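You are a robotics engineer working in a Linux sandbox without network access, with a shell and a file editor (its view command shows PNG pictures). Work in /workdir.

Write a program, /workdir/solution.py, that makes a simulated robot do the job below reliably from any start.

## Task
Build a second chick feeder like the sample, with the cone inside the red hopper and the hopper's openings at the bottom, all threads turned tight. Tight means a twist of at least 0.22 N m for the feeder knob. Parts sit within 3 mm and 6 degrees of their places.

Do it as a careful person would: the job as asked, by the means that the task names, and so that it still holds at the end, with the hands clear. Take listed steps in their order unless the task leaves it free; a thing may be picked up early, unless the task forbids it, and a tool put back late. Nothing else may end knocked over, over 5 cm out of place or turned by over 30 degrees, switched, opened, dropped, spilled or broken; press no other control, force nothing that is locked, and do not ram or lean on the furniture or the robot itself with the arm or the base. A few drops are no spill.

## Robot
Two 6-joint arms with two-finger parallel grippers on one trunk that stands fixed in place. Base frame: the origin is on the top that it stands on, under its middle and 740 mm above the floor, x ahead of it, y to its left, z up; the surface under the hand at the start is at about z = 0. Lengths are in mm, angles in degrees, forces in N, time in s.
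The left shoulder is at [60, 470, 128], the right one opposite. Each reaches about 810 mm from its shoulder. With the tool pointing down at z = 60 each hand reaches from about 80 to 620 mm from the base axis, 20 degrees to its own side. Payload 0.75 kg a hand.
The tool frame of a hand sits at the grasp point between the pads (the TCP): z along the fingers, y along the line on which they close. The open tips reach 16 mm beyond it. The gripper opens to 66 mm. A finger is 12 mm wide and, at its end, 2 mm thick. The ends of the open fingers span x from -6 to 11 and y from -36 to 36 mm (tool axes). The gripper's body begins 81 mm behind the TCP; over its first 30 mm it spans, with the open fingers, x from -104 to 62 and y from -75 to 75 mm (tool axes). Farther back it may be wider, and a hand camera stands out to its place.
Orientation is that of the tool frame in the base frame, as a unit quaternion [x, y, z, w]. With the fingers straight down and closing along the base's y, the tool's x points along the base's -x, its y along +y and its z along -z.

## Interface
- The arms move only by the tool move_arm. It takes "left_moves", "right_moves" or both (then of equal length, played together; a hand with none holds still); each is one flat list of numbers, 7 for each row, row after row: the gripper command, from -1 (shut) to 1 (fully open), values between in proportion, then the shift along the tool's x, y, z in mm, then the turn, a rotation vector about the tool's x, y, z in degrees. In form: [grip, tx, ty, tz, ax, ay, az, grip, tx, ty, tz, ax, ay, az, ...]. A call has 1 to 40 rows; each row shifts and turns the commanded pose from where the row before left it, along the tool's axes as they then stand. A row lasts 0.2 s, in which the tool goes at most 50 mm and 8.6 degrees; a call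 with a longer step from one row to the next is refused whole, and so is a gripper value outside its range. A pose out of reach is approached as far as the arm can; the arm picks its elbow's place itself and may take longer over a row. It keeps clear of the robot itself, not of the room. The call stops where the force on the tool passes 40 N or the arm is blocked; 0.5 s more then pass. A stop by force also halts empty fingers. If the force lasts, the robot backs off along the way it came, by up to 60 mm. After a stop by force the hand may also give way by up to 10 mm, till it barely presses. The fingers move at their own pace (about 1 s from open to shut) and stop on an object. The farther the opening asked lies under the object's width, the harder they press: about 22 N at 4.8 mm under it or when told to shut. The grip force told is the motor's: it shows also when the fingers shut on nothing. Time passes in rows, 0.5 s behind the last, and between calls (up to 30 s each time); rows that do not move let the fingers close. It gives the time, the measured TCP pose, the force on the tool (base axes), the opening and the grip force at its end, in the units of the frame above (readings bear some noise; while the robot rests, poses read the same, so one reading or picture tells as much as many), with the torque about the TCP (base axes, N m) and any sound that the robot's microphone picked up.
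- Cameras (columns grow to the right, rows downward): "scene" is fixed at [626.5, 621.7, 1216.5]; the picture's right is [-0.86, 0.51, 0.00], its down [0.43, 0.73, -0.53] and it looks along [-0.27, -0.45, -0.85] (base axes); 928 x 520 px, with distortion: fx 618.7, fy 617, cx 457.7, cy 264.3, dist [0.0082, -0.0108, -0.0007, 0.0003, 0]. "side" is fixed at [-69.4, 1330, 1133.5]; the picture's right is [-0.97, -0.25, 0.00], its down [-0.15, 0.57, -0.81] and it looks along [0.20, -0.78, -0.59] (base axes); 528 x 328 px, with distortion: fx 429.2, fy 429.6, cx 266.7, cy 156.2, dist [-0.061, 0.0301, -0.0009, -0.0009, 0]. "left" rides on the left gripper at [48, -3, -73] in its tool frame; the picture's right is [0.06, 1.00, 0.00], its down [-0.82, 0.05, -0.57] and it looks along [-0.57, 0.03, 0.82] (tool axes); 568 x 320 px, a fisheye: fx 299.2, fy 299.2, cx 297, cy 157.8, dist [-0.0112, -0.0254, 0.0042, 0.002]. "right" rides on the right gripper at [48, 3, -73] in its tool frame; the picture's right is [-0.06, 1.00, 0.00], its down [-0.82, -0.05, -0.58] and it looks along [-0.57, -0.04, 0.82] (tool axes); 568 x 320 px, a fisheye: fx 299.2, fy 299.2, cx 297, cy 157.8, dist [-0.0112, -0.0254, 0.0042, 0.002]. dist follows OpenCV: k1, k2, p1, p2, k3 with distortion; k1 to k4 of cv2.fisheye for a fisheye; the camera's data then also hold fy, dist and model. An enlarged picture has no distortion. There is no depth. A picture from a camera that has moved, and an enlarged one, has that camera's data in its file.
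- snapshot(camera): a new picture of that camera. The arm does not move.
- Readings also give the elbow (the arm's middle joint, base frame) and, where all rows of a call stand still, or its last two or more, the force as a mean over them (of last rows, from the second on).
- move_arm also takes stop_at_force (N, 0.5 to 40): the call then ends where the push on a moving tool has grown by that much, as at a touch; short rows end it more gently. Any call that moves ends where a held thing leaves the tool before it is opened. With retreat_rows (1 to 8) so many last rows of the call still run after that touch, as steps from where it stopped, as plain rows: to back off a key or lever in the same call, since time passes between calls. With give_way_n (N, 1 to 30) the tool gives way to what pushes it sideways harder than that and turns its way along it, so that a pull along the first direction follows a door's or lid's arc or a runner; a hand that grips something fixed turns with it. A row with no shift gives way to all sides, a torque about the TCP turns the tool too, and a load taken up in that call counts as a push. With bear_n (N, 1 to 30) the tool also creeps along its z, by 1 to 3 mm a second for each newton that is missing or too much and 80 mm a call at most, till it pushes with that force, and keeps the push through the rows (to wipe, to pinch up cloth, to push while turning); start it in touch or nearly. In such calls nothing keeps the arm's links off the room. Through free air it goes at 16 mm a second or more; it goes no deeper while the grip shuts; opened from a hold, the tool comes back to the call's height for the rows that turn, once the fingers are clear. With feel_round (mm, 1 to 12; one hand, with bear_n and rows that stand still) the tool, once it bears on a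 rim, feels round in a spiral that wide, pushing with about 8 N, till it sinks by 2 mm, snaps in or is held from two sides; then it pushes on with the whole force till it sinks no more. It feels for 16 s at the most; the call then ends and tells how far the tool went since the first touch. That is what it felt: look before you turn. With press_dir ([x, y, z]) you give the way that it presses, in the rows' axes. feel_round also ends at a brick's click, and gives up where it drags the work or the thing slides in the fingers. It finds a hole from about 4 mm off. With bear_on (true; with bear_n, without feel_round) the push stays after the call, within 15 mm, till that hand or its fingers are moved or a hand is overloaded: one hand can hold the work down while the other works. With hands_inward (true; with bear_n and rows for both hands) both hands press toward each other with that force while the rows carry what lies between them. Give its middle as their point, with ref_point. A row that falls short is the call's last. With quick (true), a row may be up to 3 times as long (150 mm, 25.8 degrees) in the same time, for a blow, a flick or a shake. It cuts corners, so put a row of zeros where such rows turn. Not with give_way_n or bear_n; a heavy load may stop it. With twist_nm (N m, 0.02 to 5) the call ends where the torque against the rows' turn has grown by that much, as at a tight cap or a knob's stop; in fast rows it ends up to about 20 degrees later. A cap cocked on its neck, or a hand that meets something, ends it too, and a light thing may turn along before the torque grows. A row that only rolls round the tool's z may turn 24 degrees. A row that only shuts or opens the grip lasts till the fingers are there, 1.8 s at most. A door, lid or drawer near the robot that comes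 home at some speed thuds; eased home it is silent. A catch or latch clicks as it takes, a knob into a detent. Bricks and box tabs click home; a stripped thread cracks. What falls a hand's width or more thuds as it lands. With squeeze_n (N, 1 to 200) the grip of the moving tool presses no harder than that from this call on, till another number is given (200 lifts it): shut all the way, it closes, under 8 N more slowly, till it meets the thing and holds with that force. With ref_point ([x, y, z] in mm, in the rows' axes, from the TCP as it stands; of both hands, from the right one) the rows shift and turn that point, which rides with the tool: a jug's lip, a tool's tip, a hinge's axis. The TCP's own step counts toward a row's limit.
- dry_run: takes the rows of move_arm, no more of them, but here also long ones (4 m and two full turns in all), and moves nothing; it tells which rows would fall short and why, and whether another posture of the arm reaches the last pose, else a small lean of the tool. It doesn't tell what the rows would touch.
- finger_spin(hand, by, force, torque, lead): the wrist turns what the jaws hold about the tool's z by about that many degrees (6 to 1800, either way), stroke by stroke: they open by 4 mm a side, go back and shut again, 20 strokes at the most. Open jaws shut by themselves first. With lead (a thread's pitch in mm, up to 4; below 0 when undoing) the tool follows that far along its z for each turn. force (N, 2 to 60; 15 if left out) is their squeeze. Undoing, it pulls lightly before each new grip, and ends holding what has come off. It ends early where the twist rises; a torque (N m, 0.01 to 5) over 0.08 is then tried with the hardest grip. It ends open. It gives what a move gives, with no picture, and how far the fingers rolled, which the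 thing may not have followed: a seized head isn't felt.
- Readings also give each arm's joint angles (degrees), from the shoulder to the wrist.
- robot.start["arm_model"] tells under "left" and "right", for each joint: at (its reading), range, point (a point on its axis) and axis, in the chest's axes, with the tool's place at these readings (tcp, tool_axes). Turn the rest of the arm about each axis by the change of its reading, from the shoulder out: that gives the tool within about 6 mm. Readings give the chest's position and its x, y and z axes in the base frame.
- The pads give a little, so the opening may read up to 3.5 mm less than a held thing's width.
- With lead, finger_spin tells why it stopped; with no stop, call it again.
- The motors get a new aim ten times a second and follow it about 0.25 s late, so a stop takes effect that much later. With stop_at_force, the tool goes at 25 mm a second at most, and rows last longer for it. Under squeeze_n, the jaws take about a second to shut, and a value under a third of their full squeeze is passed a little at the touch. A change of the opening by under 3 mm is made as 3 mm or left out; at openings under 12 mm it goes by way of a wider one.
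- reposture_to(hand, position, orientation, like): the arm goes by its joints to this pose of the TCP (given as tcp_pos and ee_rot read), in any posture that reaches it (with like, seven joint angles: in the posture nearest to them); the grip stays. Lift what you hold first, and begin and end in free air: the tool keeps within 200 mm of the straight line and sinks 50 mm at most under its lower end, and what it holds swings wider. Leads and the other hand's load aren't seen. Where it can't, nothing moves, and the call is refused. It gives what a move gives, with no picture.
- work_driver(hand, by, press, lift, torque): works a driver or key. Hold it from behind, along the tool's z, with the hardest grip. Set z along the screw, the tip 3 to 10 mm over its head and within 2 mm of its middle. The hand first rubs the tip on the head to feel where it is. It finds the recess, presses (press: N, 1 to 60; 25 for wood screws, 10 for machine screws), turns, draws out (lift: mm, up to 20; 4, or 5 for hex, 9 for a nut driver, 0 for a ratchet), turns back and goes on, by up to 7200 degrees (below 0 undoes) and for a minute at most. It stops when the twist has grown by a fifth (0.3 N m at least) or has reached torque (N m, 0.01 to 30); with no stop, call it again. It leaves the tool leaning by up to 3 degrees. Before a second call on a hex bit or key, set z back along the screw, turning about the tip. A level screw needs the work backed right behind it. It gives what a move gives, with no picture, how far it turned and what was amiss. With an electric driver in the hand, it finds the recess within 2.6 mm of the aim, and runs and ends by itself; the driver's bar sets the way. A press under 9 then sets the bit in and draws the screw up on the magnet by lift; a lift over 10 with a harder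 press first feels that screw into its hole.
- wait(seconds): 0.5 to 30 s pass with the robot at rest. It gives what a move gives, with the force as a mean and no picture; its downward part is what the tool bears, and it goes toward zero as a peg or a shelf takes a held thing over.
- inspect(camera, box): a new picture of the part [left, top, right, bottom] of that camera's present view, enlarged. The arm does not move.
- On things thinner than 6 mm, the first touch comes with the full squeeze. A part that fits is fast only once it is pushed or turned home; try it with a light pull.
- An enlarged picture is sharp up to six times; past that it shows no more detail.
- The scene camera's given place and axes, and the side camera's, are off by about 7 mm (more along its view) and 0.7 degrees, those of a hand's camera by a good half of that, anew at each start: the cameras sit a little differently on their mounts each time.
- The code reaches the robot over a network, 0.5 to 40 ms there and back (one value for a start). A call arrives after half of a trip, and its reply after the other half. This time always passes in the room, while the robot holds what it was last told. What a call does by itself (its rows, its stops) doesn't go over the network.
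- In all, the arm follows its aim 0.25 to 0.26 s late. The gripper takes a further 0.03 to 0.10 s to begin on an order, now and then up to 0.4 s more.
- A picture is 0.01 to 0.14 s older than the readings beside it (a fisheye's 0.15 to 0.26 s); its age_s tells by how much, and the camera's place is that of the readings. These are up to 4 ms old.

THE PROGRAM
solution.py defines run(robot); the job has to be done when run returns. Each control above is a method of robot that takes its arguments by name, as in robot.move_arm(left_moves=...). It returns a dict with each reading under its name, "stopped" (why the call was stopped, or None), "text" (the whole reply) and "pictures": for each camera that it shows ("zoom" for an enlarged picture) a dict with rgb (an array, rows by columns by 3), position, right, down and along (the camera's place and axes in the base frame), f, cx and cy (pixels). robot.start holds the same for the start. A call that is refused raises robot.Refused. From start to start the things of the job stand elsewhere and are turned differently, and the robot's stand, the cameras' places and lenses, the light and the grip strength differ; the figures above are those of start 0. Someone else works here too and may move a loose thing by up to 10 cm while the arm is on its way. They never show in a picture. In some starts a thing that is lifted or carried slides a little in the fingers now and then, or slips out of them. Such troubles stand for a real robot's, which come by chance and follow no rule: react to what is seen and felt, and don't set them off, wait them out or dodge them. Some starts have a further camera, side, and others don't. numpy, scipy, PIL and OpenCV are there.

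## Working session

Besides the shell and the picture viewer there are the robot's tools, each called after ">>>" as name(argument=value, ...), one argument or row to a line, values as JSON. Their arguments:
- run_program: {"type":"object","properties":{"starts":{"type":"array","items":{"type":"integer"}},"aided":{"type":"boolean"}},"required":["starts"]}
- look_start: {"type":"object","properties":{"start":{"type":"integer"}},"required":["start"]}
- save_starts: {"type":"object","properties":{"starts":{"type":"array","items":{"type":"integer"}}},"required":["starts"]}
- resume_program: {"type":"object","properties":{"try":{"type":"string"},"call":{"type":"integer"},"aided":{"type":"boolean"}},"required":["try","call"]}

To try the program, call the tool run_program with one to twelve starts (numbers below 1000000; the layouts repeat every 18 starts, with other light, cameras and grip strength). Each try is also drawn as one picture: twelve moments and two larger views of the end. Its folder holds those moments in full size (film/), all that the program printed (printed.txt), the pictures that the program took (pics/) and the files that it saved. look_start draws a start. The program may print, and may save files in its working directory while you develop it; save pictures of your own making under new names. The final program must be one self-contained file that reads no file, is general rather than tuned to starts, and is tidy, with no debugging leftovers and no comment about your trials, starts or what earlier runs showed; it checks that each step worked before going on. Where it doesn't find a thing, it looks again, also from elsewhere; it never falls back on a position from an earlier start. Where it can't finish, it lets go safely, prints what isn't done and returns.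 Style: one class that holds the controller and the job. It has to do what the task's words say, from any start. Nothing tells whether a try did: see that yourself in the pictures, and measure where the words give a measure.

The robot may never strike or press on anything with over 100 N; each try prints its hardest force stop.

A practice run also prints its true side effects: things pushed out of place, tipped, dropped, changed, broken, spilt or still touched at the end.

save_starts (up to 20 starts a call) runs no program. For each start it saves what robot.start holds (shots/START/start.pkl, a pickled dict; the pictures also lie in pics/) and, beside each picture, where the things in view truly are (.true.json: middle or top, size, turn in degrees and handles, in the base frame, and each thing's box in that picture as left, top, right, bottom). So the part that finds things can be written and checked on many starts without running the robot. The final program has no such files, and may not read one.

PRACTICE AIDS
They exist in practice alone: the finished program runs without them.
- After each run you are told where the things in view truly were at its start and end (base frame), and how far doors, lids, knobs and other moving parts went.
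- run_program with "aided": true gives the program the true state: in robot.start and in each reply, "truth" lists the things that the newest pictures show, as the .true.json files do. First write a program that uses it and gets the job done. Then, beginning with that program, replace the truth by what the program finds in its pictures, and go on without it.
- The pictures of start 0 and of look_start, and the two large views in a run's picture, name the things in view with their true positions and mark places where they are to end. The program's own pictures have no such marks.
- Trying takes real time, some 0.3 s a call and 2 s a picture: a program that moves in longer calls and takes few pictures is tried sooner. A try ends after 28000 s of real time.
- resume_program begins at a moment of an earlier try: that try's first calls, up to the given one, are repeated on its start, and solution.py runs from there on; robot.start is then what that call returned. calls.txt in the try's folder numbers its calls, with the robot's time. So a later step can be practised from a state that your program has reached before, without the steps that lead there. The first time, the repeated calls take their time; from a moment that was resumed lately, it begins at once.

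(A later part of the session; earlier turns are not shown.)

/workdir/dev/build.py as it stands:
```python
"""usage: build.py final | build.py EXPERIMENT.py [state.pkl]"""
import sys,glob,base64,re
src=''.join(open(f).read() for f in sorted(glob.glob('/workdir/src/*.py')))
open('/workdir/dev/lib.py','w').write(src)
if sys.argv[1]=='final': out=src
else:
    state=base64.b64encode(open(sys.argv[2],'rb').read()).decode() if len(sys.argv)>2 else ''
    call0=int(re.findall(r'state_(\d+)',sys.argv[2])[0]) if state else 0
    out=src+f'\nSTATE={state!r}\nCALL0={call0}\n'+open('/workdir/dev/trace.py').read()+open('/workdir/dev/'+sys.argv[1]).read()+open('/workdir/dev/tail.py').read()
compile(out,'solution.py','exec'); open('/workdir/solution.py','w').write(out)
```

```bash
cd /workdir && cat src/z_job.py
```

```text
    # ---- making room and bringing things within reach

    def worker(self):
        return self.nearest_first(self.things["dish"][:3, 3])[0]

    def free_spots(self, radius, without):
        """Spots on the table where something that wide has room, with how much room it has."""
        spots = box_points((120, -480, 0), (440, 480, 0), 10)[::2, :2]
        x, y, size = np.array(self.obstacles(HANDS[0], without)).T[:3]
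        return spots, (np.hypot(spots[:, :1] - x, spots[:, 1:] - y) - size).min(1) - radius

    def handy_places(self, hand, name):
        """Free places for a part, best first: roomy, and within reach of this hand and of the one at the dish."""
        origin = self.things.get(name, self.tool(hand))
        spots, room = self.free_spots(SOLIDS[name].radius, origin)
        costs = [max(0, self.distance(self.worker(), spot) - 470) + max(0, self.distance(hand, spot) - 560)
                 + 0.1 * length(spot - origin[:2, 3]) + 2 * max(0, 55 - gap) for spot, gap in zip(spots, room)]
        return [np.r_[spots[index], 0] for index in np.argsort(costs)[:900:4] if room[index] > 12]

    def awkwardness(self, spot):
        """How far a dish at this spot lies beyond the arms' easy reach."""
        away = {hand: self.distance(hand, spot) for hand in HANDS}
        limits = [3 * (min(away.values()) - 495), 190 - length(spot)]
        for name, limit, needed in (("rack", 510, self.slots), ("ring", 600, True)):
            if needed and name in self.things:
                limits.append(away[self.nearest_first(self.things[name][:3, 3])[0]] - limit)
        return np.maximum(limits, 0).sum()

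    def place_dish(self):
        """Carries the dish, just off the table, to where the arms can work on it, if it isn't there."""
        dish = self.things["dish"]
        here = dish[:2, 3]
        if self.awkwardness(here) < 45:
            return
        spots, room = self.free_spots(85, dish)
        columns = self.obstacles(HANDS[0], dish)
        costs = [self.awkwardness(spot) + 0.05 * length(spot - here) + max(0, 35 - gap) for spot, gap in zip(spots, room)]
        wanted = min(clearance(np.array([[*here, 10]]), columns) - 1, 85 + 10)
        over_tube = 33 * any(part == "tube" for part, _ in self.fitted)
        takes = [(hand, grip, self.pick_heading(hand, "dish", dish, grip))
                 for grip in (moved(grip, (0, 0, over_tube)) for grip in self.grips("dish")) for hand in HANDS]
        for index in np.argsort(costs):
            spot = spots[index]
            if costs[index] > self.awkwardness(here) - 15:
                return
            if room[index] < 10 or clearance(np.linspace((*here, 10), (*spot, 10), 30), columns) < wanted:
                continue
            for hand, grip, take in takes:
                heading = take.heading + self.bearing(hand, spot) - self.bearing(hand, here)
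                steps = [grip, grip @ frame(position=(0, 0, -self.way_in("dish")))]
                if take.room >= 6 and self.best_heading(hand, (*spot, 0), steps, [heading], 40, columns).room >= 6:
                    self.pick(hand, "dish", dish, grip, toward(take.heading), lift=6)
                    self.put_down(hand, upright(*spot, 0, heading))
                    self.calibrate(hand, 4, new_spot=True)
                    return self.calibrate(OTHER[hand], 4)

    def restage(self, name):
        """Stands a part that no hand can both take and fit where the hand at the dish can."""
        pose = self.things[name]
        grips = self.grips(name, None if name == "ring" else (0, 15, 30, 45))
        for hand in self.nearest_first(pose[:3, 3]):
            takes = [(grip, self.pick_heading(hand, name, pose, grip)) for grip in grips]
            for place in self.handy_places(hand, name):
                for grip, take in takes if length(place - pose[:3, 3]) > 30 else ():
                    leave = take.room > 3 and self.pick_heading(hand, name, upright(*place), grip, pose)
                    if leave and leave.room > 10 and any(
                            self.pick_heading(self.worker(), name, upright(*place), other, pose).room > 6
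                            for other in self.grips(name)):
                        self.pick(hand, name, pose, grip, toward(take.heading))
                        return self.put_down(hand, upright(*place, leave.heading))
        raise Setback(f"the {name} is out of reach")

    # ---- fitting a part

    def seat_headings(self, hand, name, twist):
        """The ring only goes on where its holes meet the bars; other parts go on at any heading."""
        if name != "ring":
            return None
        dish = self.things["dish"]
        bearing = self.bearing(hand, dish[:3, 3])
        return bearing + wrap(yaw_of(dish) - twist + SOCKET_STEP * np.arange(7) - bearing)

    def next_seat(self, name):
        """Where on the dish the part belongs; bars fill the holes from the far side on."""
        if name != "bar":
            return upright(z=SEAT[name])
        taken = [place[:2, 3] for part, place in self.fitted if part == "bar"]
        free = [socket for socket in SOCKETS if all(length(socket - other) > 1 for other in taken)]
        hand = self.nearest_first(self.things["rack"][:3, 3])[0]
        socket = max(free, key=lambda socket: self.distance(hand, carry(self.things["dish"], (*socket, 0))))
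        return upright(*socket, SEAT[name])

    def plan(self, name, seat):
        """The best hand, grip and part to fit at the seat, or None."""
        poses = [self.things[name]] if name in self.things else [self.slot_pose(slot) for slot in self.slots]
        best = None
        for rank, grip in enumerate(self.grips(name)):
            for hand in HANDS:
                pose = min(poses, key=lambda pose: self.distance(hand, pose[:3, 3]))
                take = self.pick_heading(hand, name, pose, grip)
                if take.room < (0 if self.is_over(name, pose, seat) else 3):
                    continue
                twist = yaw_of(pose) - take.heading
                for short in (0, 10, 20, 30, 40) if name == "cone" else (0,):
                    fit_in = self.seat_heading(hand, name, seat, grip, self.seat_headings(hand, name, twist), short)
                    merit = take.merit + fit_in.merit - rank / len(GRIPS[name].asides) * 2.5 - short / 5
                    if fit_in.room > (-2 if name == "ring" else 3) and (best is None or merit > best.merit):
                        best = SimpleNamespace(merit=merit, hand=hand, pose=pose, grip=grip, short=short,
                                               heading=take.heading)
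        return best

    def is_over(self, name, pose, seat):
        """Whether the part has found its way in, to whatever depth."""
        return length(pose[:2, 3] - seat[:2, 3]) < max(8, SOLIDS[name].profile[0, 0]) and lean_of(pose) < 20

    def fetch(self, name, seat):
        """Gets the part into a hand that can fit it, and tells which hand that is."""
        if name in self.things and lean_of(self.things[name]) > 20:
            hand = self.pick_fallen(name, seat)
            if name == "bar":
                return hand
            self.put_aside(hand)
        plan = self.plan(name, seat)
        if plan is None and name != "bar" and not self.is_over(name, self.things[name], seat) and any(
                self.seat_heading(self.worker(), name, seat, grip).room > -np.inf for grip in self.grips(name)):
            self.restage(name)
            plan = self.plan(name, seat)
        if plan is None:
            self.things.pop(name, None)
            self.dish_is_placed = False
            raise Setback(f"no hand can fit the {name}")
        lift = 32
        if self.is_over(name, plan.pose, seat):
            lift = 0 if name == "knob" else max(ENTRY[name] + 24 - plan.pose[2, 3], 12)
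        self.pick(plan.hand, name, plan.pose, plan.grip, toward(plan.heading), lift, plan.short)
        return plan.hand

    def watch(self, hand):
        """Has the other hand's camera measure the dish and the held part against each other."""
        held, observer = self.arms[hand].held, OTHER[hand]
        dish = self.measure(observer, "dish", self.things["dish"])
        guess = self.tool(hand) @ held.pose
        part = dish and self.measure(observer, held.name, guess, 8, (6, 6, 6, 4, 4, 4), own=guess)
        if not part:
            return False
        self.things["dish"], held.pose = dish.pose, invert(self.tool(hand)) @ part.pose
        return True

    def mate(self, hand, local):
        """Sets the held part onto its seat."""
        held = self.arms[hand].held
        name, seat = held.name, self.things["dish"] @ local
        choice = self.seat_heading(hand, name, seat, held.grip, self.seat_headings(hand, name, held.twist), held.short)
        if choice.room < -2:
            self.put_aside(hand)
            raise Setback(f"the {hand} hand can't reach the seat of the {name}")
        turn = choice.heading + held.twist - yaw_of(seat)

        def over(height, aside=0):
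            seat = self.things["dish"] @ local
            place = upright(*seat[:2, 3], seat[2, 3] + height - local[2, 3], yaw_of(seat) + turn)
            return place @ frame(position=(0, aside, 0)) @ invert(held.pose)

        self.make_way(hand, seat[:3, 3])
        if name == "bar":
            self.travel(hand, over(ENTRY[name] + 22))
        else:
            asides = [0] if name == "ring" else np.array([1, -1]) * (SOLIDS[name].radius + 28)
            self.travel(hand, max((over(ROD_TOP + 20, aside) for aside in asides),
                                  key=lambda pose: self.joints_for(hand, pose)[2]))
        for attempt in range(5):
            self.check_hold(hand)
            if name == "ring" or attempt > (name != "bar") or (name == "bar" and lean_of(held.grip) < 142):
                if not (self.face(OTHER[hand], seat[:3, 3], 300, alone=False) and self.watch(hand)):
                    self.locate(hand, "dish", self.things["dish"])
            elif name == "bar" or not attempt:
                self.locate(hand, "dish", self.things["dish"])
            if name != "bar" and not attempt:
                self.glide(hand, over(ROD_TOP + 22), 8)
            if name in ("ring", "tube"):
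                self.glide(hand, over(ENTRY[name] + 26), 6)
            self.glide(hand, over(ENTRY[name] + 13), 4)
            if name == "ring":
                self.watch(hand)
            self.advance(hand, over(ENTRY[name] + 1), held.pose[:3, 3])
            if self.advance(hand, over(ENTRY[name] - 6), held.pose[:3, 3], slack=0.5, push=7) < 2:
                gap = self.seat(hand, over(local[2, 3] + held.short))
                held.seated = name != "bar" or gap > -2.2 or attempt > 1  # a bar that goes too deep has swung aside
                if held.seated:
                    return
            self.glide(hand, over(ENTRY[name] + 24), 4)
        raise Setback(f"the {name} doesn't find its way in")

    def seat(self, hand, goal):
        """Lowers a part that has found its way in, rocking it where it catches. Returns the gap that is left."""
        arm, held = self.arms[hand], self.arms[hand].held
        foot, held.seated = held.pose[:3, 3], True
        if held.name == "knob":
            return self.advance(hand, goal, foot, slack=1, push=5)
        for rocking in (0, 3, 4, 5):
            if rocking:
                for angle in np.array([1, -2, 2, -2, 1]) * rocking * (0.4 if held.name == "ring" else 1):
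                    self.roll(hand, arm.aim[5] + angle)
            gap = (carry(self.tool(hand), foot) - carry(goal, foot))[2]
            if gap > 1.5 and self.push(hand) < 16:
                gap = self.advance(hand, goal, foot, 10, slack=1.2, beyond=0 if held.short else 1.5, push=6)
            if gap < 1.5:
                break
        return gap

    def is_seated(self, hand, name, local):
        """Whether the hand's camera shows the part on its seat."""
        seat = self.things["dish"] @ local
        play = 6 if name == "knob" else 1.5  # the dish may shift while the knob is turned
        found = self.measure(hand, name, seat, 5 + play, (play, play, 8, 2, 2, 2), own=seat)
        return bool(found) and found.score > 0.62 and -5 < found.pose[2, 3] - seat[2, 3] < 3

    # ---- the knob

    def regrip(self, hand, angle, deepest=4.5):
        """Lets the knob go, rolls to the angle and takes it again where it now stands."""
        arm = self.arms[hand]
        knob = self.tool(hand) @ arm.held.pose
        self.follow(hand, [self.joints(hand)], touching=True)
        self.set_opening(hand, GRIPS["knob"].opening)
        self.roll(hand, angle)
        found = self.measure(hand, "knob", knob, 8, (6, 6, 6, 0.6, 0.6, 1), own=self.tool(hand) @ arm.held.pose)
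        if found:
            knob = upright(*found.pose[:3, 3], yaw_of(self.tool(hand)) + 180)
            self.things["dish"][:2, 3] = knob[:2, 3]
            goal = knob @ arm.held.grip
            miss = goal[:3, 3] - self.tool(hand)[:3, 3]
            if length(miss[:2]) > 3 or miss[2] > deepest:
                for height in (20, 9):
                    self.glide(hand, moved(goal, (0, 0, height)), 4)
            self.advance(hand, goal, (0, 0, PINCH))
        self.set_opening(hand, 0)
        arm.held.pose = invert(self.tool(hand)) @ knob

    def twist_home(self, hand):
        """Turns the seated knob in small steps, bearing on it to keep the dish still. Returns the twist."""
        arm, widths = self.arms[hand], {}
        self.regrip(hand, -60, deepest=2)
        lowest = (self.tool(hand) @ arm.held.pose @ arm.held.grip)[2, 3] - 7
        for angle in (-49, -38, -27, None):
            widths[arm.aim[5]] = self.width(hand)
            self.set_opening(hand, 42)
            self.roll(hand, min(widths, key=widths.get) - 6 if angle is None else angle)
            self.set_opening(hand, 0)
        twists = [0.0, 0.0]
        while len(twists) < 25 and min(twists[-2:]) < FULL_TWIST and self.tool(hand)[2, 3] > lowest:
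            for _ in range(5):
                if self.push(hand) < 9 and self.tool(hand)[2, 3] > lowest:
                    self.shift_aim(hand, 1.3 * DOWN)
            self.roll(hand, arm.aim[5] + 3)
            twists.append(self.reading[hand + "_moment"][2])
            if self.width(hand) > min(widths.values()) + 1.3 and len(twists) > 6:
                break
        self.roll(hand, arm.aim[5] - 3)
        return np.sort(twists)[-2]

    def tighten(self, hand):
        """Runs the knob down its thread, stroke by stroke, and turns it tight."""
        self.park(OTHER[hand])
        wanted = FULL_TWIST
        for _ in range(18):
            if not self.roll(hand, 150, twist_nm=SEATED_TWIST) or self.reading[hand + "_moment"][2] > 0.14:
                if self.twist_home(hand) >= wanted:
                    return
                wanted = max(wanted - 0.025, LEAST_TWIST)
            self.regrip(hand, -150)
        raise Setback("the knob doesn't come tight")

    # ---- finding a part again

    def is_missing(self, name):
        spare_bars = len(self.slots) >= ORDER[len(self.fitted):].count("bar")
        return name not in self.things and not (name == "bar" and spare_bars)

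    def look_at_seat(self, name, local):
        """Whether the part is on its seat. If it is caught above it, notes where."""
        seat = self.things["dish"] @ local
        for hand in self.nearest_first(seat[:3, 3]):
            if not self.face(hand, carry(seat, (0, 0, SOLIDS[name].height / 2)), 240, tilts=(20, 40, 0)):
                continue
            seat = self.locate(hand, "dish", self.things["dish"]) @ local
            if name != "knob" and self.is_seated(hand, name, local):
                return True
            turns = (0, 17, 34) if name == "ring" else (0,)
            found = self.measure(hand, name, moved(seat, (0, 0, 6)), 20, (5, 5, 15, 6, 6, 10), turns, own=seat)
            lowest = seat[2, 3] + (-5 if name == "knob" else 2)
            if found and found.score > 0.7 and self.is_over(name, found.pose, seat) and found.pose[2, 3] > lowest:
                self.things[name] = found.pose
                break
        return False

    def look_at_rack(self):
        """Notes the bars that stand in slots which were thought empty."""
        for hand in self.nearest_first(self.things["rack"][:3, 3])[:1]:
            if self.face(hand, carry(self.things["rack"], (0, 0, 50)), 300):
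                for slot in RACK_SLOTS.tolist():
                    pose = self.slot_pose(slot)
                    found = slot not in self.slots and self.measure(hand, "bar", pose, 4, (3, 3, 1.2, 1, 1, 1), own=pose)
                    if found and found.score > 0.7:
                        self.slots.append(slot)

    def find(self, name, local):
        """Looks for a part that is missing, nearest places first. True if it turns out to be on its seat."""
        last = self.last_places.get(name)
        if last is not None and length((last - self.things["dish"][:3, 3])[:2]) < 130 and self.look_at_seat(name, local):
            return True
        if name == "bar" and self.is_missing(name) and length((last - self.things["rack"][:3, 3])[:2]) < 140:
            self.look_at_rack()
        if not self.is_missing(name):
            return False
        for hand in self.tour(last):
            view = self.look(hand)
            fallen, standing = self.find_fallen(hand, view, name), self.find_standing(hand, view, name)
            if fallen or standing:
                better = standing if standing and (not fallen or standing.score > fallen.score - 0.08) else fallen
                reverse = is_reversed(better.view, name, better.pose)
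                self.things[name] = better.pose @ end_over_end(name) if reverse else better.pose
                return False
        raise Setback(f"the {name} can't be found")

    # ---- the whole job

    def survey(self):
        """Calibrates both arms on the dish and finds all the things on the table."""
        for hand in HANDS:
            self.bend_elbow(hand)
        self.require("dish")
        for hand in self.nearest_first(self.things["dish"][:3, 3]):
            self.calibrate(hand, 8)
        self.search(["sample", "ring", "rack", "tube", "lid", "cone", "knob"])
        self.require("rack")
        self.surveyed = True

    def release(self):
        """Frees a hand whose part has left it or is on the dish already."""
        for hand, arm in self.arms.items():
            if arm.held and (arm.held.seated or arm.held.name == "dish" or not self.is_holding(hand)):
                self.let_go(hand, arm.held.name)

    def install(self, name, local):
        """One go at fitting a part, from wherever it is: on the table, in a hand or lost."""
        self.release()
        hand = next((hand for hand in HANDS if self.arms[hand].held), None)
        if "dish" not in self.things and name in ("cone", "bar", "ring"):
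            self.dish_is_placed = False
        self.require("dish")
        if hand is None:
            if not self.dish_is_placed:
                self.place_dish()
                self.dish_is_placed = True
            if self.is_missing(name) and self.find(name, local):
                return
            hand = self.fetch(name, self.things["dish"] @ local)
        if not self.arms[hand].held.seated:
            self.mate(hand, local)
        if name == "knob":
            self.tighten(hand)
        self.let_go(hand, name)
        if not self.is_seated(hand, name, local):
            raise Setback(f"the {name} isn't seen on its seat")

    def withdraw(self, hand):
        """Puts down what the hand still holds and draws it back."""
        self.release()
        if self.arms[hand].held:
            self.put_aside(hand)
        self.park(hand)

    def persist(self, step, *arguments):
        """Goes at a step till it works; False if it doesn't."""
        setbacks = []
        while len(setbacks) < PATIENCE and all(setbacks.count(kind) < 4 for kind in setbacks):
            self.unrest = 4 * (len(setbacks) - len(set(setbacks)))
            try:
                step(*arguments)
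                return True
            except (Setback, self.robot.Refused) as setback:
                setbacks.append(str(setback))
                print(f"Setback: {setback}.")
        return False

    def build(self):
        going = self.surveyed or self.persist(self.survey)
        while going and len(self.fitted) < len(ORDER):
            name = ORDER[len(self.fitted)]
            local = self.next_seat(name)
            going = self.persist(self.install, name, local)
            if going:
                self.fitted.append((name, local))
        for hand in HANDS:
            self.persist(self.withdraw, hand)
        left = ORDER[len(self.fitted):]
        print(f"Not done. Still to fit: {', '.join(left)}." if left else "The feeder is built and its knob is tight.")


def run(robot):
    FeederBuilder(robot).build()
```

```bash
cd /workdir && python3 dev/build.py final && wc -l solution.py && cat dev/mc_m.txt | tail -n 5; cat dev/mc_d.txt | tail -n 5; cat dev/trace.py dev/x3.py dev/tail.py; cat dev/x9.py | cut -c1-200; cat dev/x10.py; cat dev/off.py
```

```text
1884 solution.py
317 ok 11s
318 ok 13s
319 ok 12s
320 ok 12s
321 ok 11s
2103 ok 11s
2104 ok 12s
2105 ok 16s
2106 ok 12s
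2107 ok 13s
TRACE=('search','calibrate','install','tighten','mate','plan','pick','restage','put_down','lower','press','line_up','recover','verify')
TRACE=('search','calibrate','install','tighten','mate','plan','pick','pick_fallen','put_aside','restage','put_down','advance','seat','find','look_at_seat','look_at_rack','find_fallen','is_seated','watch','regrip','twist_home')
def instrument():
    f=FeederBuilder.roll
    def g(self,hand,angle,**k):
        r=f(self,hand,angle,**k)
        if self.arms[hand].held and self.arms[hand].held.name=='knob' and self.width(hand)<36: log('     roll',round(angle),'z',self.tool(hand)[2,3],'M',self.reading[hand+'_moment'][2],'F',self.push(hand),'w',self.width(hand))
        return r
    FeederBuilder.roll=g
def experiment(b):
    instrument()
    b.build()

# ===== development only
import pickle, time, traceback, base64, sys
np.set_printoptions(suppress=True, precision=2, linewidth=220)
LOG = open('log.txt', 'w')
T0 = time.time()
def log(*a):
    print(*[round(float(x), 2) if isinstance(x, (float, np.floating)) else x for x in a], file=LOG, flush=True)
def P(T): return f"{T[:3,3].round(1)} yaw {yaw_of(T):.1f} lean {lean_of(T):.1f}"
_fit = best_fit; NPIC = [0]; LAST = [None]
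QUIET = [0]
def best_fit(view, model, guesses, *options):
    r = _fit(view, model, guesses, *options); guess = guesses[0]
    if QUIET[0]: return r
    name = '+'.join(sorted({n for n, _ in model.pieces})) or 'fingers'
    im = np.clip(view.image * 255, 0, 255).astype(np.uint8); im[view.blind > 0] = im[view.blind > 0] * 0.75 + (0, 0, 30)
    pts, px, ways = trace(view, r.pose, *visible_edges(view, model, r.pose))
    for p in px: cv2.circle(im, (int(p[0] * 16), int(p[1] * 16)), 14, (0, 255, 0), -1, cv2.LINE_AA, 4)
    NPIC[0] += 1; cv2.putText(im, f'{NPIC[0]} {name} {r.score:.2f}', (4, 22), 0, 0.7, (0, 255, 255), 2)
    cv2.imwrite(f'fit{NPIC[0]:03d}.jpg', im[..., ::-1], [cv2.IMWRITE_JPEG_QUALITY, 88])
    log(f'   fit{NPIC[0]}', name, f'{r.score:.2f} n{len(px)}', P(r.pose), 'd', (carry(r.pose, model.middle) - carry(guess, model.middle)).round(1))
    return r
_rev = is_reversed
def is_reversed(view, name, pose):
    r = _rev(view, name, pose)
    if name in FOOT_MARKS: log('   reversed?', r, f'{foot_evidence(view, name, pose):.3f} {foot_evidence(view, name, pose @ end_over_end(name)):.3f}', P(pose))
    return r
_anyhow = spot_anyhow
def spot_anyhow(view, name, places, ok):
    QUIET[0] = 1; t = time.process_time(); r = _anyhow(view, name, places, ok); QUIET[0] = 0
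    im = np.clip(view.image * 255, 0, 255).astype(np.uint8)
    NPIC[0] += 1; pickle.dump(({**view.__dict__, 'image': im.copy(), 'slopes': {}, 'tints': {}}, name, places), open(f'view{NPIC[0]:03d}.pkl', 'wb'))
    for k, f in list(enumerate(r[:4]))[::-1]:
        for p in trace(view, f, *visible_edges(view, part_model(name), f, 3))[1]: cv2.circle(im, (int(p[0]), int(p[1])), 0, [(0, 255, 0), (255, 255, 0), (255, 0, 0), (255, 0, 255)][k], -1)
    cv2.putText(im, f'{NPIC[0]} {name} ', (4, 22), 0, 0.7, (0, 255, 255), 2)
    cv2.imwrite(f'fit{NPIC[0]:03d}.jpg', im[..., ::-1], [cv2.IMWRITE_JPEG_QUALITY, 92])
    log(f'   anyhow{NPIC[0]}', name, f'{time.process_time() - t:.0f}s', *[f'{carry(f, part_model(name).middle).round(0)}' for f in r[:4]])
    return r
class Spy:
    def __init__(s, robot): s.r = robot; s.n = 0; s.start = robot.start; s.Refused = robot.Refused; s.truth = robot.start.get('truth', [])
    def __getattr__(s, k):
        def call(**a):
            s.n += 1; o = getattr(s.r, k)(**a)
            if o.get('truth'): s.truth = o['truth']
            if o.get('stopped'): log('   STOPPED', k, o['stopped'])
            for line in o['text'].split('\n'):
                if any(w in line.lower() for w in ('sound', 'heard', 'click', 'thud', 'crack', 'short')): log('   TEXT', s.n, line[:200])
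            if k in ('finger_spin',): log('   SPIN', a, [l for l in o['text'].split('\n') if not l.startswith(('left_', 'right_', 'chest', 'truth'))][:6])
            return o
        return call
def traced(cls, name):
    f = getattr(cls, name)
    def g(self, *a, **k):
        show = lambda x: (x[:3,3].round(0) if isinstance(x, np.ndarray) and x.shape == (4, 4) else x if isinstance(x, (str, int, float, list)) and len(str(x)) < 80 else '')
        log(f'[{self.robot.n} t{self.reading["clock"]:.0f}]', name, *[show(x) for x in a])
        if name in SAVE: save(self, name)
        try: r = f(self, *a, **k)
        except (Setback, RuntimeError) as e: log('   RAISED', name, e); raise
        if name in ('advance', 'pick', 'seat', 'regrip'): state(self, a[0], f'-> {r if r is None else round(r,1)}')
        elif name == 'plan' and r: log('   ->', r.hand, 'tilt', 180 - lean_of(r.grip), 'aside', r.grip[1, 3], 'short', r.short, 'merit', r.merit, 'head', r.heading)
        elif name in ('find_fallen', 'find_standing') and r: log('   ->', name, round(r.score, 2), P(r.pose))
        elif isinstance(r, (bool, np.bool_, float)) and not (r is True or r is np.True_): log('   ->', name, r)
        return r
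    setattr(cls, name, g)
def state(b, h, tag=''):
    a = b.arms[h]; log('   ', tag, 'tool', b.tool(h)[:3, 3].round(1), 'F', np.array(b.reading[h + '_ft_force']), 'w', b.width(h), *(['part', P(b.tool(h) @ a.held.pose)] if a.held else []))
def save(self, tag):
    state = {k: v for k, v in self.__dict__.items() if k not in ('robot', 'reading')}
    state['lenses'] = {c: {**l, 'rgb': l['rgb'].shape} for c, l in self.lenses.items()}
    pickle.dump(state, open(f'state_{self.robot.n + CALL0}.pkl', 'wb'))
SAVE = ('install', 'tighten', 'mate', 'find', 'pick_fallen')
for n in TRACE:
    if hasattr(FeederBuilder, n): traced(FeederBuilder, n)
def report(b):
    for h, a in b.arms.items(): log(h, 'offsets', a.offsets, 'mount', (a.mount[:3, 3] - a.given_mount[:3, 3]))
    for n, T in b.things.items(): log(n, P(T))
def run(robot):
    spy = Spy(robot)
    if STATE:
        b = FeederBuilder.__new__(FeederBuilder); b.__dict__.update(pickle.loads(base64.b64decode(STATE))); b.robot = spy
        b.lenses = {c: {**l, 'rgb': np.zeros(l['rgb'], np.uint8)} for c, l in b.lenses.items()}
        b.__dict__.setdefault('surveyed', True); b.__dict__.setdefault('last_places', {}); [b.__dict__.setdefault(*e) for e in (('bad_spots', []), ('unrest', 0), ('random', np.random.default_rng(0)), ('dish_is_placed', bool(b.fitted)))]; b.slots = [list(map(int, s)) for s in b.slots]
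        b.reading = robot.start if 'left_tcp_pos' in robot.start else robot.wait(seconds=0.5)
        for a in b.arms.values():
            if a.seen_mount is a.given_mount: a.seen_mount = a.given_mount.copy()
    else: b = FeederBuilder(spy)
    try: experiment(b)
    except Exception:
        log(traceback.format_exc()); print(traceback.format_exc()[-400:])
    report(b); save(b, 'end'); log('calls', spy.n, 'cpu', time.process_time(), 'wall', time.time() - T0)
TRACE=('search','calibrate','install','tighten','mate','plan','pick','pick_fallen','lay_handy','put_aside','restage','put_down','advance','seat','find','look_at_seat','look_at_rack','find_fallen','is_
def instrument():
    f=FeederBuilder.roll
    def g(self,hand,angle,**k):
        r=f(self,hand,angle,**k)
        if self.arms[hand].held and self.arms[hand].held.name=='knob' and self.width(hand)<36: log('     roll',round(angle),'z',self.tool(hand)[2,3],'M',self.reading[hand+'_moment'][2],'F',self.push(h
        return r
    FeederBuilder.roll=g
PLANS={(349.6, 41.9): {0: 47, 8: 36, 10: 38}, (321.7, 143.9): {9: 46, 11: 34, 3: 27}, (345.6, 66.9): {8: 43, 10: 21, 6: 14}, (333.2, 252.7): {0: 24, 9: 23, 11: 45}, (285.2, 209.5): {8: 46, 11: 13, 2: 

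def torture(b, plan):
    f=FeederBuilder.send
    def g(self,hand,aims,**k):
        a=self.arms[hand]; i=len(self.fitted)
        if i in plan and a.held and not a.opening and a.held.name!='dish' and not a.held.seated:
            if plan[i]>=len(aims): plan[i]-=len(aims)+1
            else:
                f(self,hand,aims[:max(plan.pop(i),0)+1],**k)
                log('   DROP',a.held.name,P(self.tool(hand)@a.held.pose))
                self.set_opening(hand,min(GRIPS[a.held.name].width+10,66)); self.set_opening(hand,0)
                log('   NOT DROPPED'); return False
        return f(self,hand,aims,**k)
    FeederBuilder.send=g
    t=FeederBuilder.tour
    def tour(self,near=None):
        for n,h in enumerate(t(self,near)):
            if near is not None and n>=12: raise RuntimeError('lost')
            yield h
    FeederBuilder.tour=tour
    p=FeederBuilder.persist
    def persist(self,step,*a):
        try: r=p(self,step,*a)
        except RuntimeError: r=False
        if not r and a and a[0] in ('bar','cone'):
            log('   SKIP',a[0]); print('SKIP',a[0]); self.release()
            for arm in self.arms.values(): arm.held=None
            self.things.pop(a[0],None); return True
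        return r
    FeederBuilder.persist=persist
def experiment(b):
    instrument()
    key=min(PLANS,key=lambda k:length(np.subtract(k,b.robot.start['left_tcp_pos'][:2])))
    plan=dict(PLANS[key]) if not STATE else {}
    log('plan',plan); torture(b,plan)
    b.build()
TRACE=('search','calibrate','install','tighten','mate','plan','pick','pick_fallen','lay_handy','put_aside','restage','put_down','advance','seat','find','look_at_seat','look_at_rack','find_fallen','is_seated','watch','regrip','twist_home')
def instrument():
    f=FeederBuilder.roll
    def g(self,hand,angle,**k):
        r=f(self,hand,angle,**k)
        if self.arms[hand].held and self.arms[hand].held.name=='knob' and self.width(hand)<36: log('     roll',round(angle),'z',self.tool(hand)[2,3],'M',self.reading[hand+'_moment'][2],'F',self.push(hand),'w',self.width(hand))
        return r
    FeederBuilder.roll=g
PLANS={(310.8, 167.2): {}, (326.9, 131.2): {}, (394.8, 470.8): {}, (298.7, 188.9): {1: 12, 4: 48, 10: 30}, (380.9, 228.3): {0: 30, 3: 56, 9: 25}, (370.2, 192.0): {2: 30, 6: 40, 11: 25}, (288.1, 205.3): {5: 20, 8: 22}, (344.5, 236.4): {3: 44, 7: 52, 9: 8}}

def torture(b, plan):
    f=FeederBuilder.send
    def g(self,hand,aims,**k):
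        a=self.arms[hand]; i=len(self.fitted)
        if i in plan and a.held and not a.opening and a.held.name!='dish' and not a.held.seated:
            if plan[i]>=len(aims): plan[i]-=len(aims)+1
            else:
                f(self,hand,aims[:max(plan.pop(i),0)+1],**k)
                log('   DROP',a.held.name,P(self.tool(hand)@a.held.pose))
                self.set_opening(hand,min(GRIPS[a.held.name].width+10,66)); self.set_opening(hand,0)
                log('   NOT DROPPED'); return False
        return f(self,hand,aims,**k)
    FeederBuilder.send=g
    t=FeederBuilder.tour
    def tour(self,near=None):
        for n,h in enumerate(t(self,near)):
            if near is not None and n>=12: raise RuntimeError('lost')
            yield h
    FeederBuilder.tour=tour
    p=FeederBuilder.persist
    def persist(self,step,*a):
        try: r=p(self,step,*a)
        except RuntimeError: r=False
        if not r and a and a[0] in ('bar','cone'):
            log('   SKIP',a[0]); print('SKIP',a[0]); self.release()
            for arm in self.arms.values(): arm.held=None
            self.things.pop(a[0],None); return True
        return r
    FeederBuilder.persist=persist
def experiment(b):
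    instrument()
    key=min(PLANS,key=lambda k:length(np.subtract(k,b.robot.start['left_tcp_pos'][:2])))
    plan=dict(PLANS[key]) if not STATE else {}
    log('plan',plan); torture(b,plan)
    b.build()

def experiment(b):
    instrument()
    name=ORDER[len(b.fitted)]
    log('result',b.persist(b.install,name,b.next_seat(name)))
import sys,pickle; sys.path.insert(0,'/workdir/dev')
from lib import *
np.set_printoptions(suppress=True,precision=1,linewidth=200)
def load(p):
    b=FeederBuilder.__new__(FeederBuilder); b.__dict__.update(pickle.load(open(p,'rb')))
    b.reading={}; [b.__dict__.setdefault(*e) for e in (('bad_spots', []), ('unrest', 0), ('random', np.random.default_rng(0)))]
    for h,a in b.arms.items():
        T=forward(a.shoulder,a.aim-a.sag-a.sense*JOINT_PLAY)
        b.reading[h+'_tcp_pos']=T[:3,3]; b.reading[h+'_ee_rot']=Rotation.from_matrix(T[:3,:3]).as_quat(); b.reading[h+'_grip_width']=a.opening if not a.held else GRIPS[a.held.name].width-2
    return b
```

>>> run_program(
  starts=[100,101,102,103],
)

```text
start 100: the program ran to its end; ended at 1151 s after 718 calls; force stops 0; side effects: none; picture: runs/042_start100/film.png
truly, at the start (base frame, mm): feeder dish middle [279.0, -79.0, 83.0], turned 8.0 degrees; guard bar middle [313.0, 275.0, 51.0], turned -90.0 degrees; guard bar middle [313.0, 225.0, 51.0], turned -90.0 degrees; guard bar middle [313.0, 175.0, 51.0], turned -90.0 degrees; guard bar middle [313.0, 125.0, 51.0], turned -90.0 degrees; guard bar middle [257.0, 250.0, 51.0], turned -90.0 degrees; guard bar middle [257.0, 200.0, 51.0], turned -90.0 degrees; guard bar middle [257.0, 150.0, 51.0], turned -90.0 degrees; spreader cone middle [475.0, 104.0, 24.0], turned 21.0 degrees; guard ring middle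 [240.0, -311.0, 6.0], turned -141.0 degrees; hopper tube middle [441.0, 198.0, 63.0], turned 117.0 degrees; hopper lid middle [447.0, -383.0, 12.0], turned 161.0 degrees; feeder knob middle [481.0, -138.0, 16.0], turned -81.0 degrees; sample feeder middle [620.0, 90.0, 91.0], turned -80.0 degrees; sample sign middle [610.0, -140.0, 30.0], turned -94.0 degrees
truly, at the end (base frame, mm): feeder dish middle [175.0, -24.0, 83.0], turned 154.0 degrees; guard bar middle [244.0, -25.0, 59.0], turned -1.0 degrees; guard bar middle [218.0, -78.0, 59.0], turned 63.0 degrees; guard bar middle [159.0, -91.0, 59.0], turned 16.0 degrees; guard bar middle [219.0, 30.0, 59.0], turned 44.0 degrees; guard bar middle [161.0, 44.0, 59.0], turned -38.0 degrees; guard bar middle [114.0, 7.0, 59.0], turned -31.0 degrees; guard bar middle [113.0, -53.0, 59.0], turned 28.0 degrees; spreader cone middle [175.0, -23.0, 34.0], turned 37.0 degrees; guard ring middle [175.0, -23.0, 96.0], turned 51.0 degrees; hopper tube middle [174.0, -23.0, 72.0], turned -156.0 degrees; hopper lid middle [175.0, -24.0, 139.0], turned -4.0 degrees; feeder knob middle [175.0, -24.0, 166.0], turned 78.0 degrees
The feeder is built and its knob is tight.

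start 101: the program ran to its end; ended at 1176 s after 741 calls; force stops 0; side effects: none; picture: runs/042_start101/film.png
truly, at the start (base frame, mm): feeder dish middle [276.0, 35.0, 83.0], turned 8.0 degrees; guard bar middle [313.0, 325.0, 51.0], turned -90.0 degrees; guard bar middle [313.0, 275.0, 51.0], turned -90.0 degrees; guard bar middle [313.0, 225.0, 51.0], turned -90.0 degrees; guard bar middle [313.0, 175.0, 51.0], turned -90.0 degrees; guard bar middle [257.0, 300.0, 51.0], turned -90.0 degrees; guard bar middle [257.0, 250.0, 51.0], turned -90.0 degrees; guard bar middle [257.0, 200.0, 51.0], turned -90.0 degrees; spreader cone middle [435.0, 246.0, 24.0], turned -178.0 degrees; guard ring middle [179.0, -248.0, 6.0], turned 166.0 degrees; hopper tube middle [96.0, 228.0, 63.0], turned 173.0 degrees; hopper lid middle [435.0, -22.0, 12.0], turned -96.0 degrees; feeder knob middle [329.0, -313.0, 16.0], turned 163.0 degrees; sample feeder middle [620.0, 140.0, 91.0], turned -80.0 degrees; sample sign middle [610.0, -90.0, 30.0], turned -94.0 degrees
truly, at the end (base frame, mm): feeder dish middle [275.0, 47.0, 83.0], turned 90.0 degrees; guard bar middle [342.0, 32.0, 59.0], turned -17.0 degrees; guard bar middle [305.0, -15.0, 59.0], turned -72.0 degrees; guard bar middle [245.0, -14.0, 59.0], turned -4.0 degrees; guard bar middle [208.0, 32.0, 59.0], turned -21.0 degrees; guard bar middle [329.0, 90.0, 59.0], turned -28.0 degrees; guard bar middle [275.0, 116.0, 59.0], turned 28.0 degrees; guard bar middle [221.0, 91.0, 59.0], turned -38.0 degrees; spreader cone middle [276.0, 48.0, 34.0], turned -44.0 degrees; guard ring middle [274.0, 48.0, 96.0], turned -116.0 degrees; hopper tube middle [275.0, 49.0, 72.0], turned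 -87.0 degrees; hopper lid middle [275.0, 48.0, 139.0], turned -29.0 degrees; feeder knob middle [275.0, 47.0, 166.0], turned -177.0 degrees
Setback: the cone isn't where it was.
The feeder is built and its knob is tight.

start 102: the program ran to its end; ended at 1220 s after 768 calls; force stops 0; side effects: none; picture: runs/042_start102/film.png
truly, at the start (base frame, mm): feeder dish middle [324.0, 13.0, 83.0], turned 121.0 degrees; guard bar middle [313.0, 325.0, 51.0], turned -90.0 degrees; guard bar middle [313.0, 275.0, 51.0], turned -90.0 degrees; guard bar middle [313.0, 225.0, 51.0], turned -90.0 degrees; guard bar middle [313.0, 175.0, 51.0], turned -90.0 degrees; guard bar middle [257.0, 300.0, 51.0], turned -90.0 degrees; guard bar middle [257.0, 250.0, 51.0], turned -90.0 degrees; guard bar middle [257.0, 200.0, 51.0], turned -90.0 degrees; spreader cone middle [480.0, 320.0, 24.0], turned 129.0 degrees; guard ring middle [228.0, -245.0, 6.0], turned -99.0 degrees; hopper tube middle [219.0, 373.0, 63.0], turned 88.0 degrees; hopper lid middle [522.0, -334.0, 12.0], turned -121.0 degrees; feeder knob middle [504.0, -55.0, 16.0], turned -9.0 degrees; sample feeder middle [620.0, 140.0, 91.0], turned -80.0 degrees; sample sign middle [610.0, -90.0, 30.0], turned -94.0 degrees
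truly, at the end (base frame, mm): feeder dish middle [227.0, 17.0, 83.0], turned -61.0 degrees; guard bar middle [224.0, 86.0, 59.0], turned 96.0 degrees; guard bar middle [279.0, 63.0, 59.0], turned 45.0 degrees; guard bar middle [295.0, 5.0, 59.0], turned 110.0 degrees; guard bar middle [260.0, -44.0, 59.0], turned 78.0 degrees; guard bar middle [171.0, 57.0, 59.0], turned 70.0 degrees; guard bar middle [161.0, -2.0, 59.0], turned 125.0 degrees; guard bar middle [200.0, -46.0, 59.0], turned 59.0 degrees; spreader cone middle [227.0, 16.0, 34.0], turned -37.0 degrees; guard ring middle [227.0, 16.0, 96.0], turned 93.0 degrees; hopper tube middle [227.0, 16.0, 72.0], turned -126.0 degrees; hopper lid middle [226.0, 17.0, 139.0], turned 118.0 degrees; feeder knob middle [227.0, 17.0, 166.0], turned 169.0 degrees
The feeder is built and its knob is tight.

start 103: the program ran to its end; ended at 1193 s after 741 calls; force stops 0; side effects: none; picture: runs/042_start103/film.png
truly, at the start (base frame, mm): feeder dish middle [98.0, -186.0, 83.0], turned -71.0 degrees; guard bar middle [263.0, 175.0, 51.0], turned -90.0 degrees; guard bar middle [263.0, 125.0, 51.0], turned -90.0 degrees; guard bar middle [263.0, 75.0, 51.0], turned -90.0 degrees; guard bar middle [263.0, 25.0, 51.0], turned -90.0 degrees; guard bar middle [207.0, 150.0, 51.0], turned -90.0 degrees; guard bar middle [207.0, 100.0, 51.0], turned -90.0 degrees; guard bar middle [207.0, 50.0, 51.0], turned -90.0 degrees; spreader cone middle [409.0, 41.0, 24.0], turned 169.0 degrees; guard ring middle [341.0, -537.0, 6.0], turned -19.0 degrees; hopper tube middle [347.0, 196.0, 63.0], turned 133.0 degrees; hopper lid middle [287.0, -89.0, 12.0], turned 100.0 degrees; feeder knob middle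 [341.0, -255.0, 16.0], turned 102.0 degrees
truly, at the end (base frame, mm): feeder dish middle [145.0, -117.0, 83.0], turned -84.0 degrees; guard bar middle [110.0, -59.0, 59.0], turned -112.0 degrees; guard bar middle [169.0, -52.0, 59.0], turned -117.0 degrees; guard bar middle [203.0, -154.0, 59.0], turned -56.0 degrees; guard bar middle [153.0, -185.0, 59.0], turned -94.0 degrees; guard bar middle [211.0, -95.0, 59.0], turned -109.0 degrees; guard bar middle [77.0, -109.0, 59.0], turned -115.0 degrees; guard bar middle [96.0, -165.0, 59.0], turned -89.0 degrees; spreader cone middle [146.0, -117.0, 34.0], turned -110.0 degrees; guard ring middle [146.0, -117.0, 96.0], turned 122.0 degrees; hopper tube middle [146.0, -117.0, 72.0], turned 104.0 degrees; hopper lid middle [146.0, -117.0, 139.0], turned 20.0 degrees; feeder knob middle [145.0, -117.0, 166.0], turned 122.0 degrees; sample sign middle [560.0, -240.0, 30.0], turned -94.0 degrees
The feeder is built and its knob is tight.
```

View /workdir/runs/042_start101/film.png

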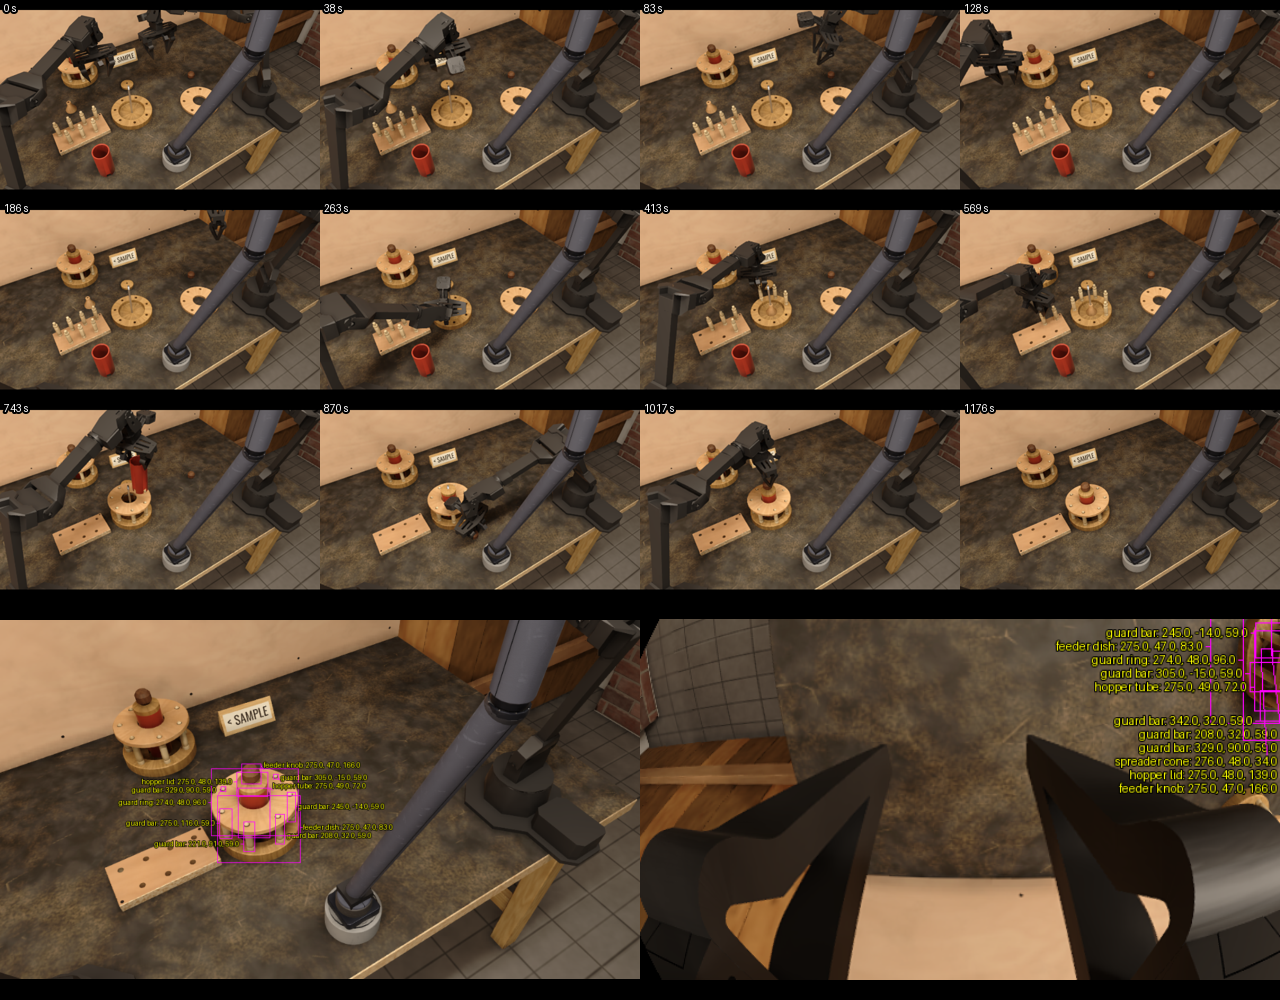

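```bash
cd /workdir; for s in 3 6 8; do echo "=== $s"; grep -nE "DROP|RAISED|SKIP|look_at_seat|\] find|fit[0-9]+ .*dish" runs/041_start$s/log.txt | awk '/DROP ring/{f=1} f' | head -24 | cut -c1-170; done
```

```text
=== 3
274:   DROP ring [188.7 -24.9 147.9] yaw 178.4 lean 0.1
275:   RAISED mate the ring isn't between the fingers any more
276:   RAISED install the ring isn't between the fingers any more
278:[548 t857] find ring [ 0.  0. 90.]
279:[548 t857] look_at_seat ring [ 0.  0. 90.]
280:   fit99 bar+cone+dish 0.35 n978 [187.9 -25.4   0.3] yaw 126.9 lean 0.1 d [ 0.2 -0.4 -0.9]
281:   RAISED look_at_seat the dish isn't where it was
282:   RAISED find the dish isn't where it was
283:   RAISED install the dish isn't where it was
286:   fit100 bar+cone+dish 0.21 n793 [ 237.2 -117.5    0.2] yaw 156.1 lean 0.1 d [-2.  11.   0.2]
287:   RAISED install the dish can't be found
290:   fit101 bar+cone+dish 0.22 n755 [ 237.  -118.2   -0.5] yaw 155.9 lean 0.1 d [-2.3 10.2 -0.5]
291:   RAISED install the dish can't be found
294:   fit102 bar+cone+dish 0.22 n801 [ 237.6 -119.3   -1. ] yaw -139.3 lean 0.2 d [-1.7  9.  -1. ]
295:   RAISED install the dish can't be found
298:   fit103 bar+cone+dish 0.19 n796 [ 236.6 -117.    -0.1] yaw 151.6 lean 0.2 d [-2.7 11.3 -0.1]
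299:   RAISED install the dish can't be found
=== 6
277:   DROP ring [265.  22. 144.] yaw 169.0 lean 0.1
278:   RAISED mate the ring isn't between the fingers any more
279:   RAISED install the ring isn't between the fingers any more
281:[543 t851] find ring [ 0.  0. 90.]
282:[543 t851] look_at_seat ring [ 0.  0. 90.]
283:   fit99 bar+cone+dish 0.39 n975 [264.2  22.5   0.3] yaw 118.1 lean 0.0 d [ 0.1 -0.1 -0.4]
284:   RAISED look_at_seat the dish isn't where it was
285:   RAISED find the dish isn't where it was
286:   RAISED install the dish isn't where it was
289:   fit100 bar+cone+dish 0.45 n1081 [264.9  22.5  -0.1] yaw -138.7 lean 0.2 d [ -4.1 -10.5  -0.1]
290:   RAISED install the dish can't be found
293:   fit101 bar+cone+dish 0.18 n853 [569.5  10.6  -0. ] yaw -36.1 lean 0.3 d [-17.1 -10.4  -0. ]
294:   RAISED install the dish can't be found
297:   RAISED install the dish can't be found
300:   fit102 bar+cone+dish 0.18 n849 [570.2  10.6   0. ] yaw 169.7 lean 0.3 d [-16.3 -10.2   0. ]
301:   fit103 bar+cone+dish 0.46 n1079 [264.4  22.3   0. ] yaw -87.2 lean 0.2 d [ -4.6 -10.7   0. ]
302:   RAISED install the dish can't be found
=== 8
280:   DROP ring [ 292.6 -172.   191.4] yaw -83.3 lean 18.2
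281:   RAISED mate the ring isn't between the fingers any more
282:   RAISED install the ring isn't between the fingers any more
284:[508 t752] find ring [ 0.  0. 90.]
285:[508 t752] look_at_seat ring [ 0.  0. 90.]
286:   fit89 bar+cone+dish 0.56 n1002 [252.  -46.1   0.4] yaw 109.5 lean 0.2 d [0.  1.9 0.6]
287:   RAISED look_at_seat the dish isn't where it was
288:   RAISED find the dish isn't where it was
289:   RAISED install the dish isn't where it was
292:   fit90 bar+cone+dish 0.65 n832 [250.9 -45.4  -0.6] yaw -96.2 lean 0.1 d [-0.3 -6.4 -0.6]
293:[527 t791] find ring [ 0.  0. 90.]
294:[527 t791] look_at_seat ring [ 0.  0. 90.]
295:   fit91 bar+cone+dish 0.55 n999 [252.8 -46.5   0.1] yaw -96.3 lean 0.3 d [ 1.7 -1.   0.7]
296:   RAISED look_at_seat the dish isn't where it was
297:   RAISED find the dish isn't where it was
298:   RAISED install the dish isn't where it was
301:   fit92 bar+cone+dish 0.63 n876 [250.5 -44.8  -0.1] yaw -44.8 lean 0.1 d [-0.7 -5.9 -0.1]
302:[546 t834] find ring [ 0.  0. 90.]
303:[546 t834] look_at_seat ring [ 0.  0. 90.]
304:   fit93 bar+cone+dish 0.57 n995 [252.4 -46.3  -0.5] yaw -44.8 lean 0.3 d [ 1.8 -1.4 -0.4]
305:   RAISED look_at_seat the dish isn't where it was
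306:   RAISED find the dish isn't where it was
307:   RAISED install the dish isn't where it was
310:   fit94 bar+cone+dish 0.65 n828 [250.9 -45.3  -0.2] yaw 160.9 lean 0.1 d [-0.3 -6.4 -0.2]
```

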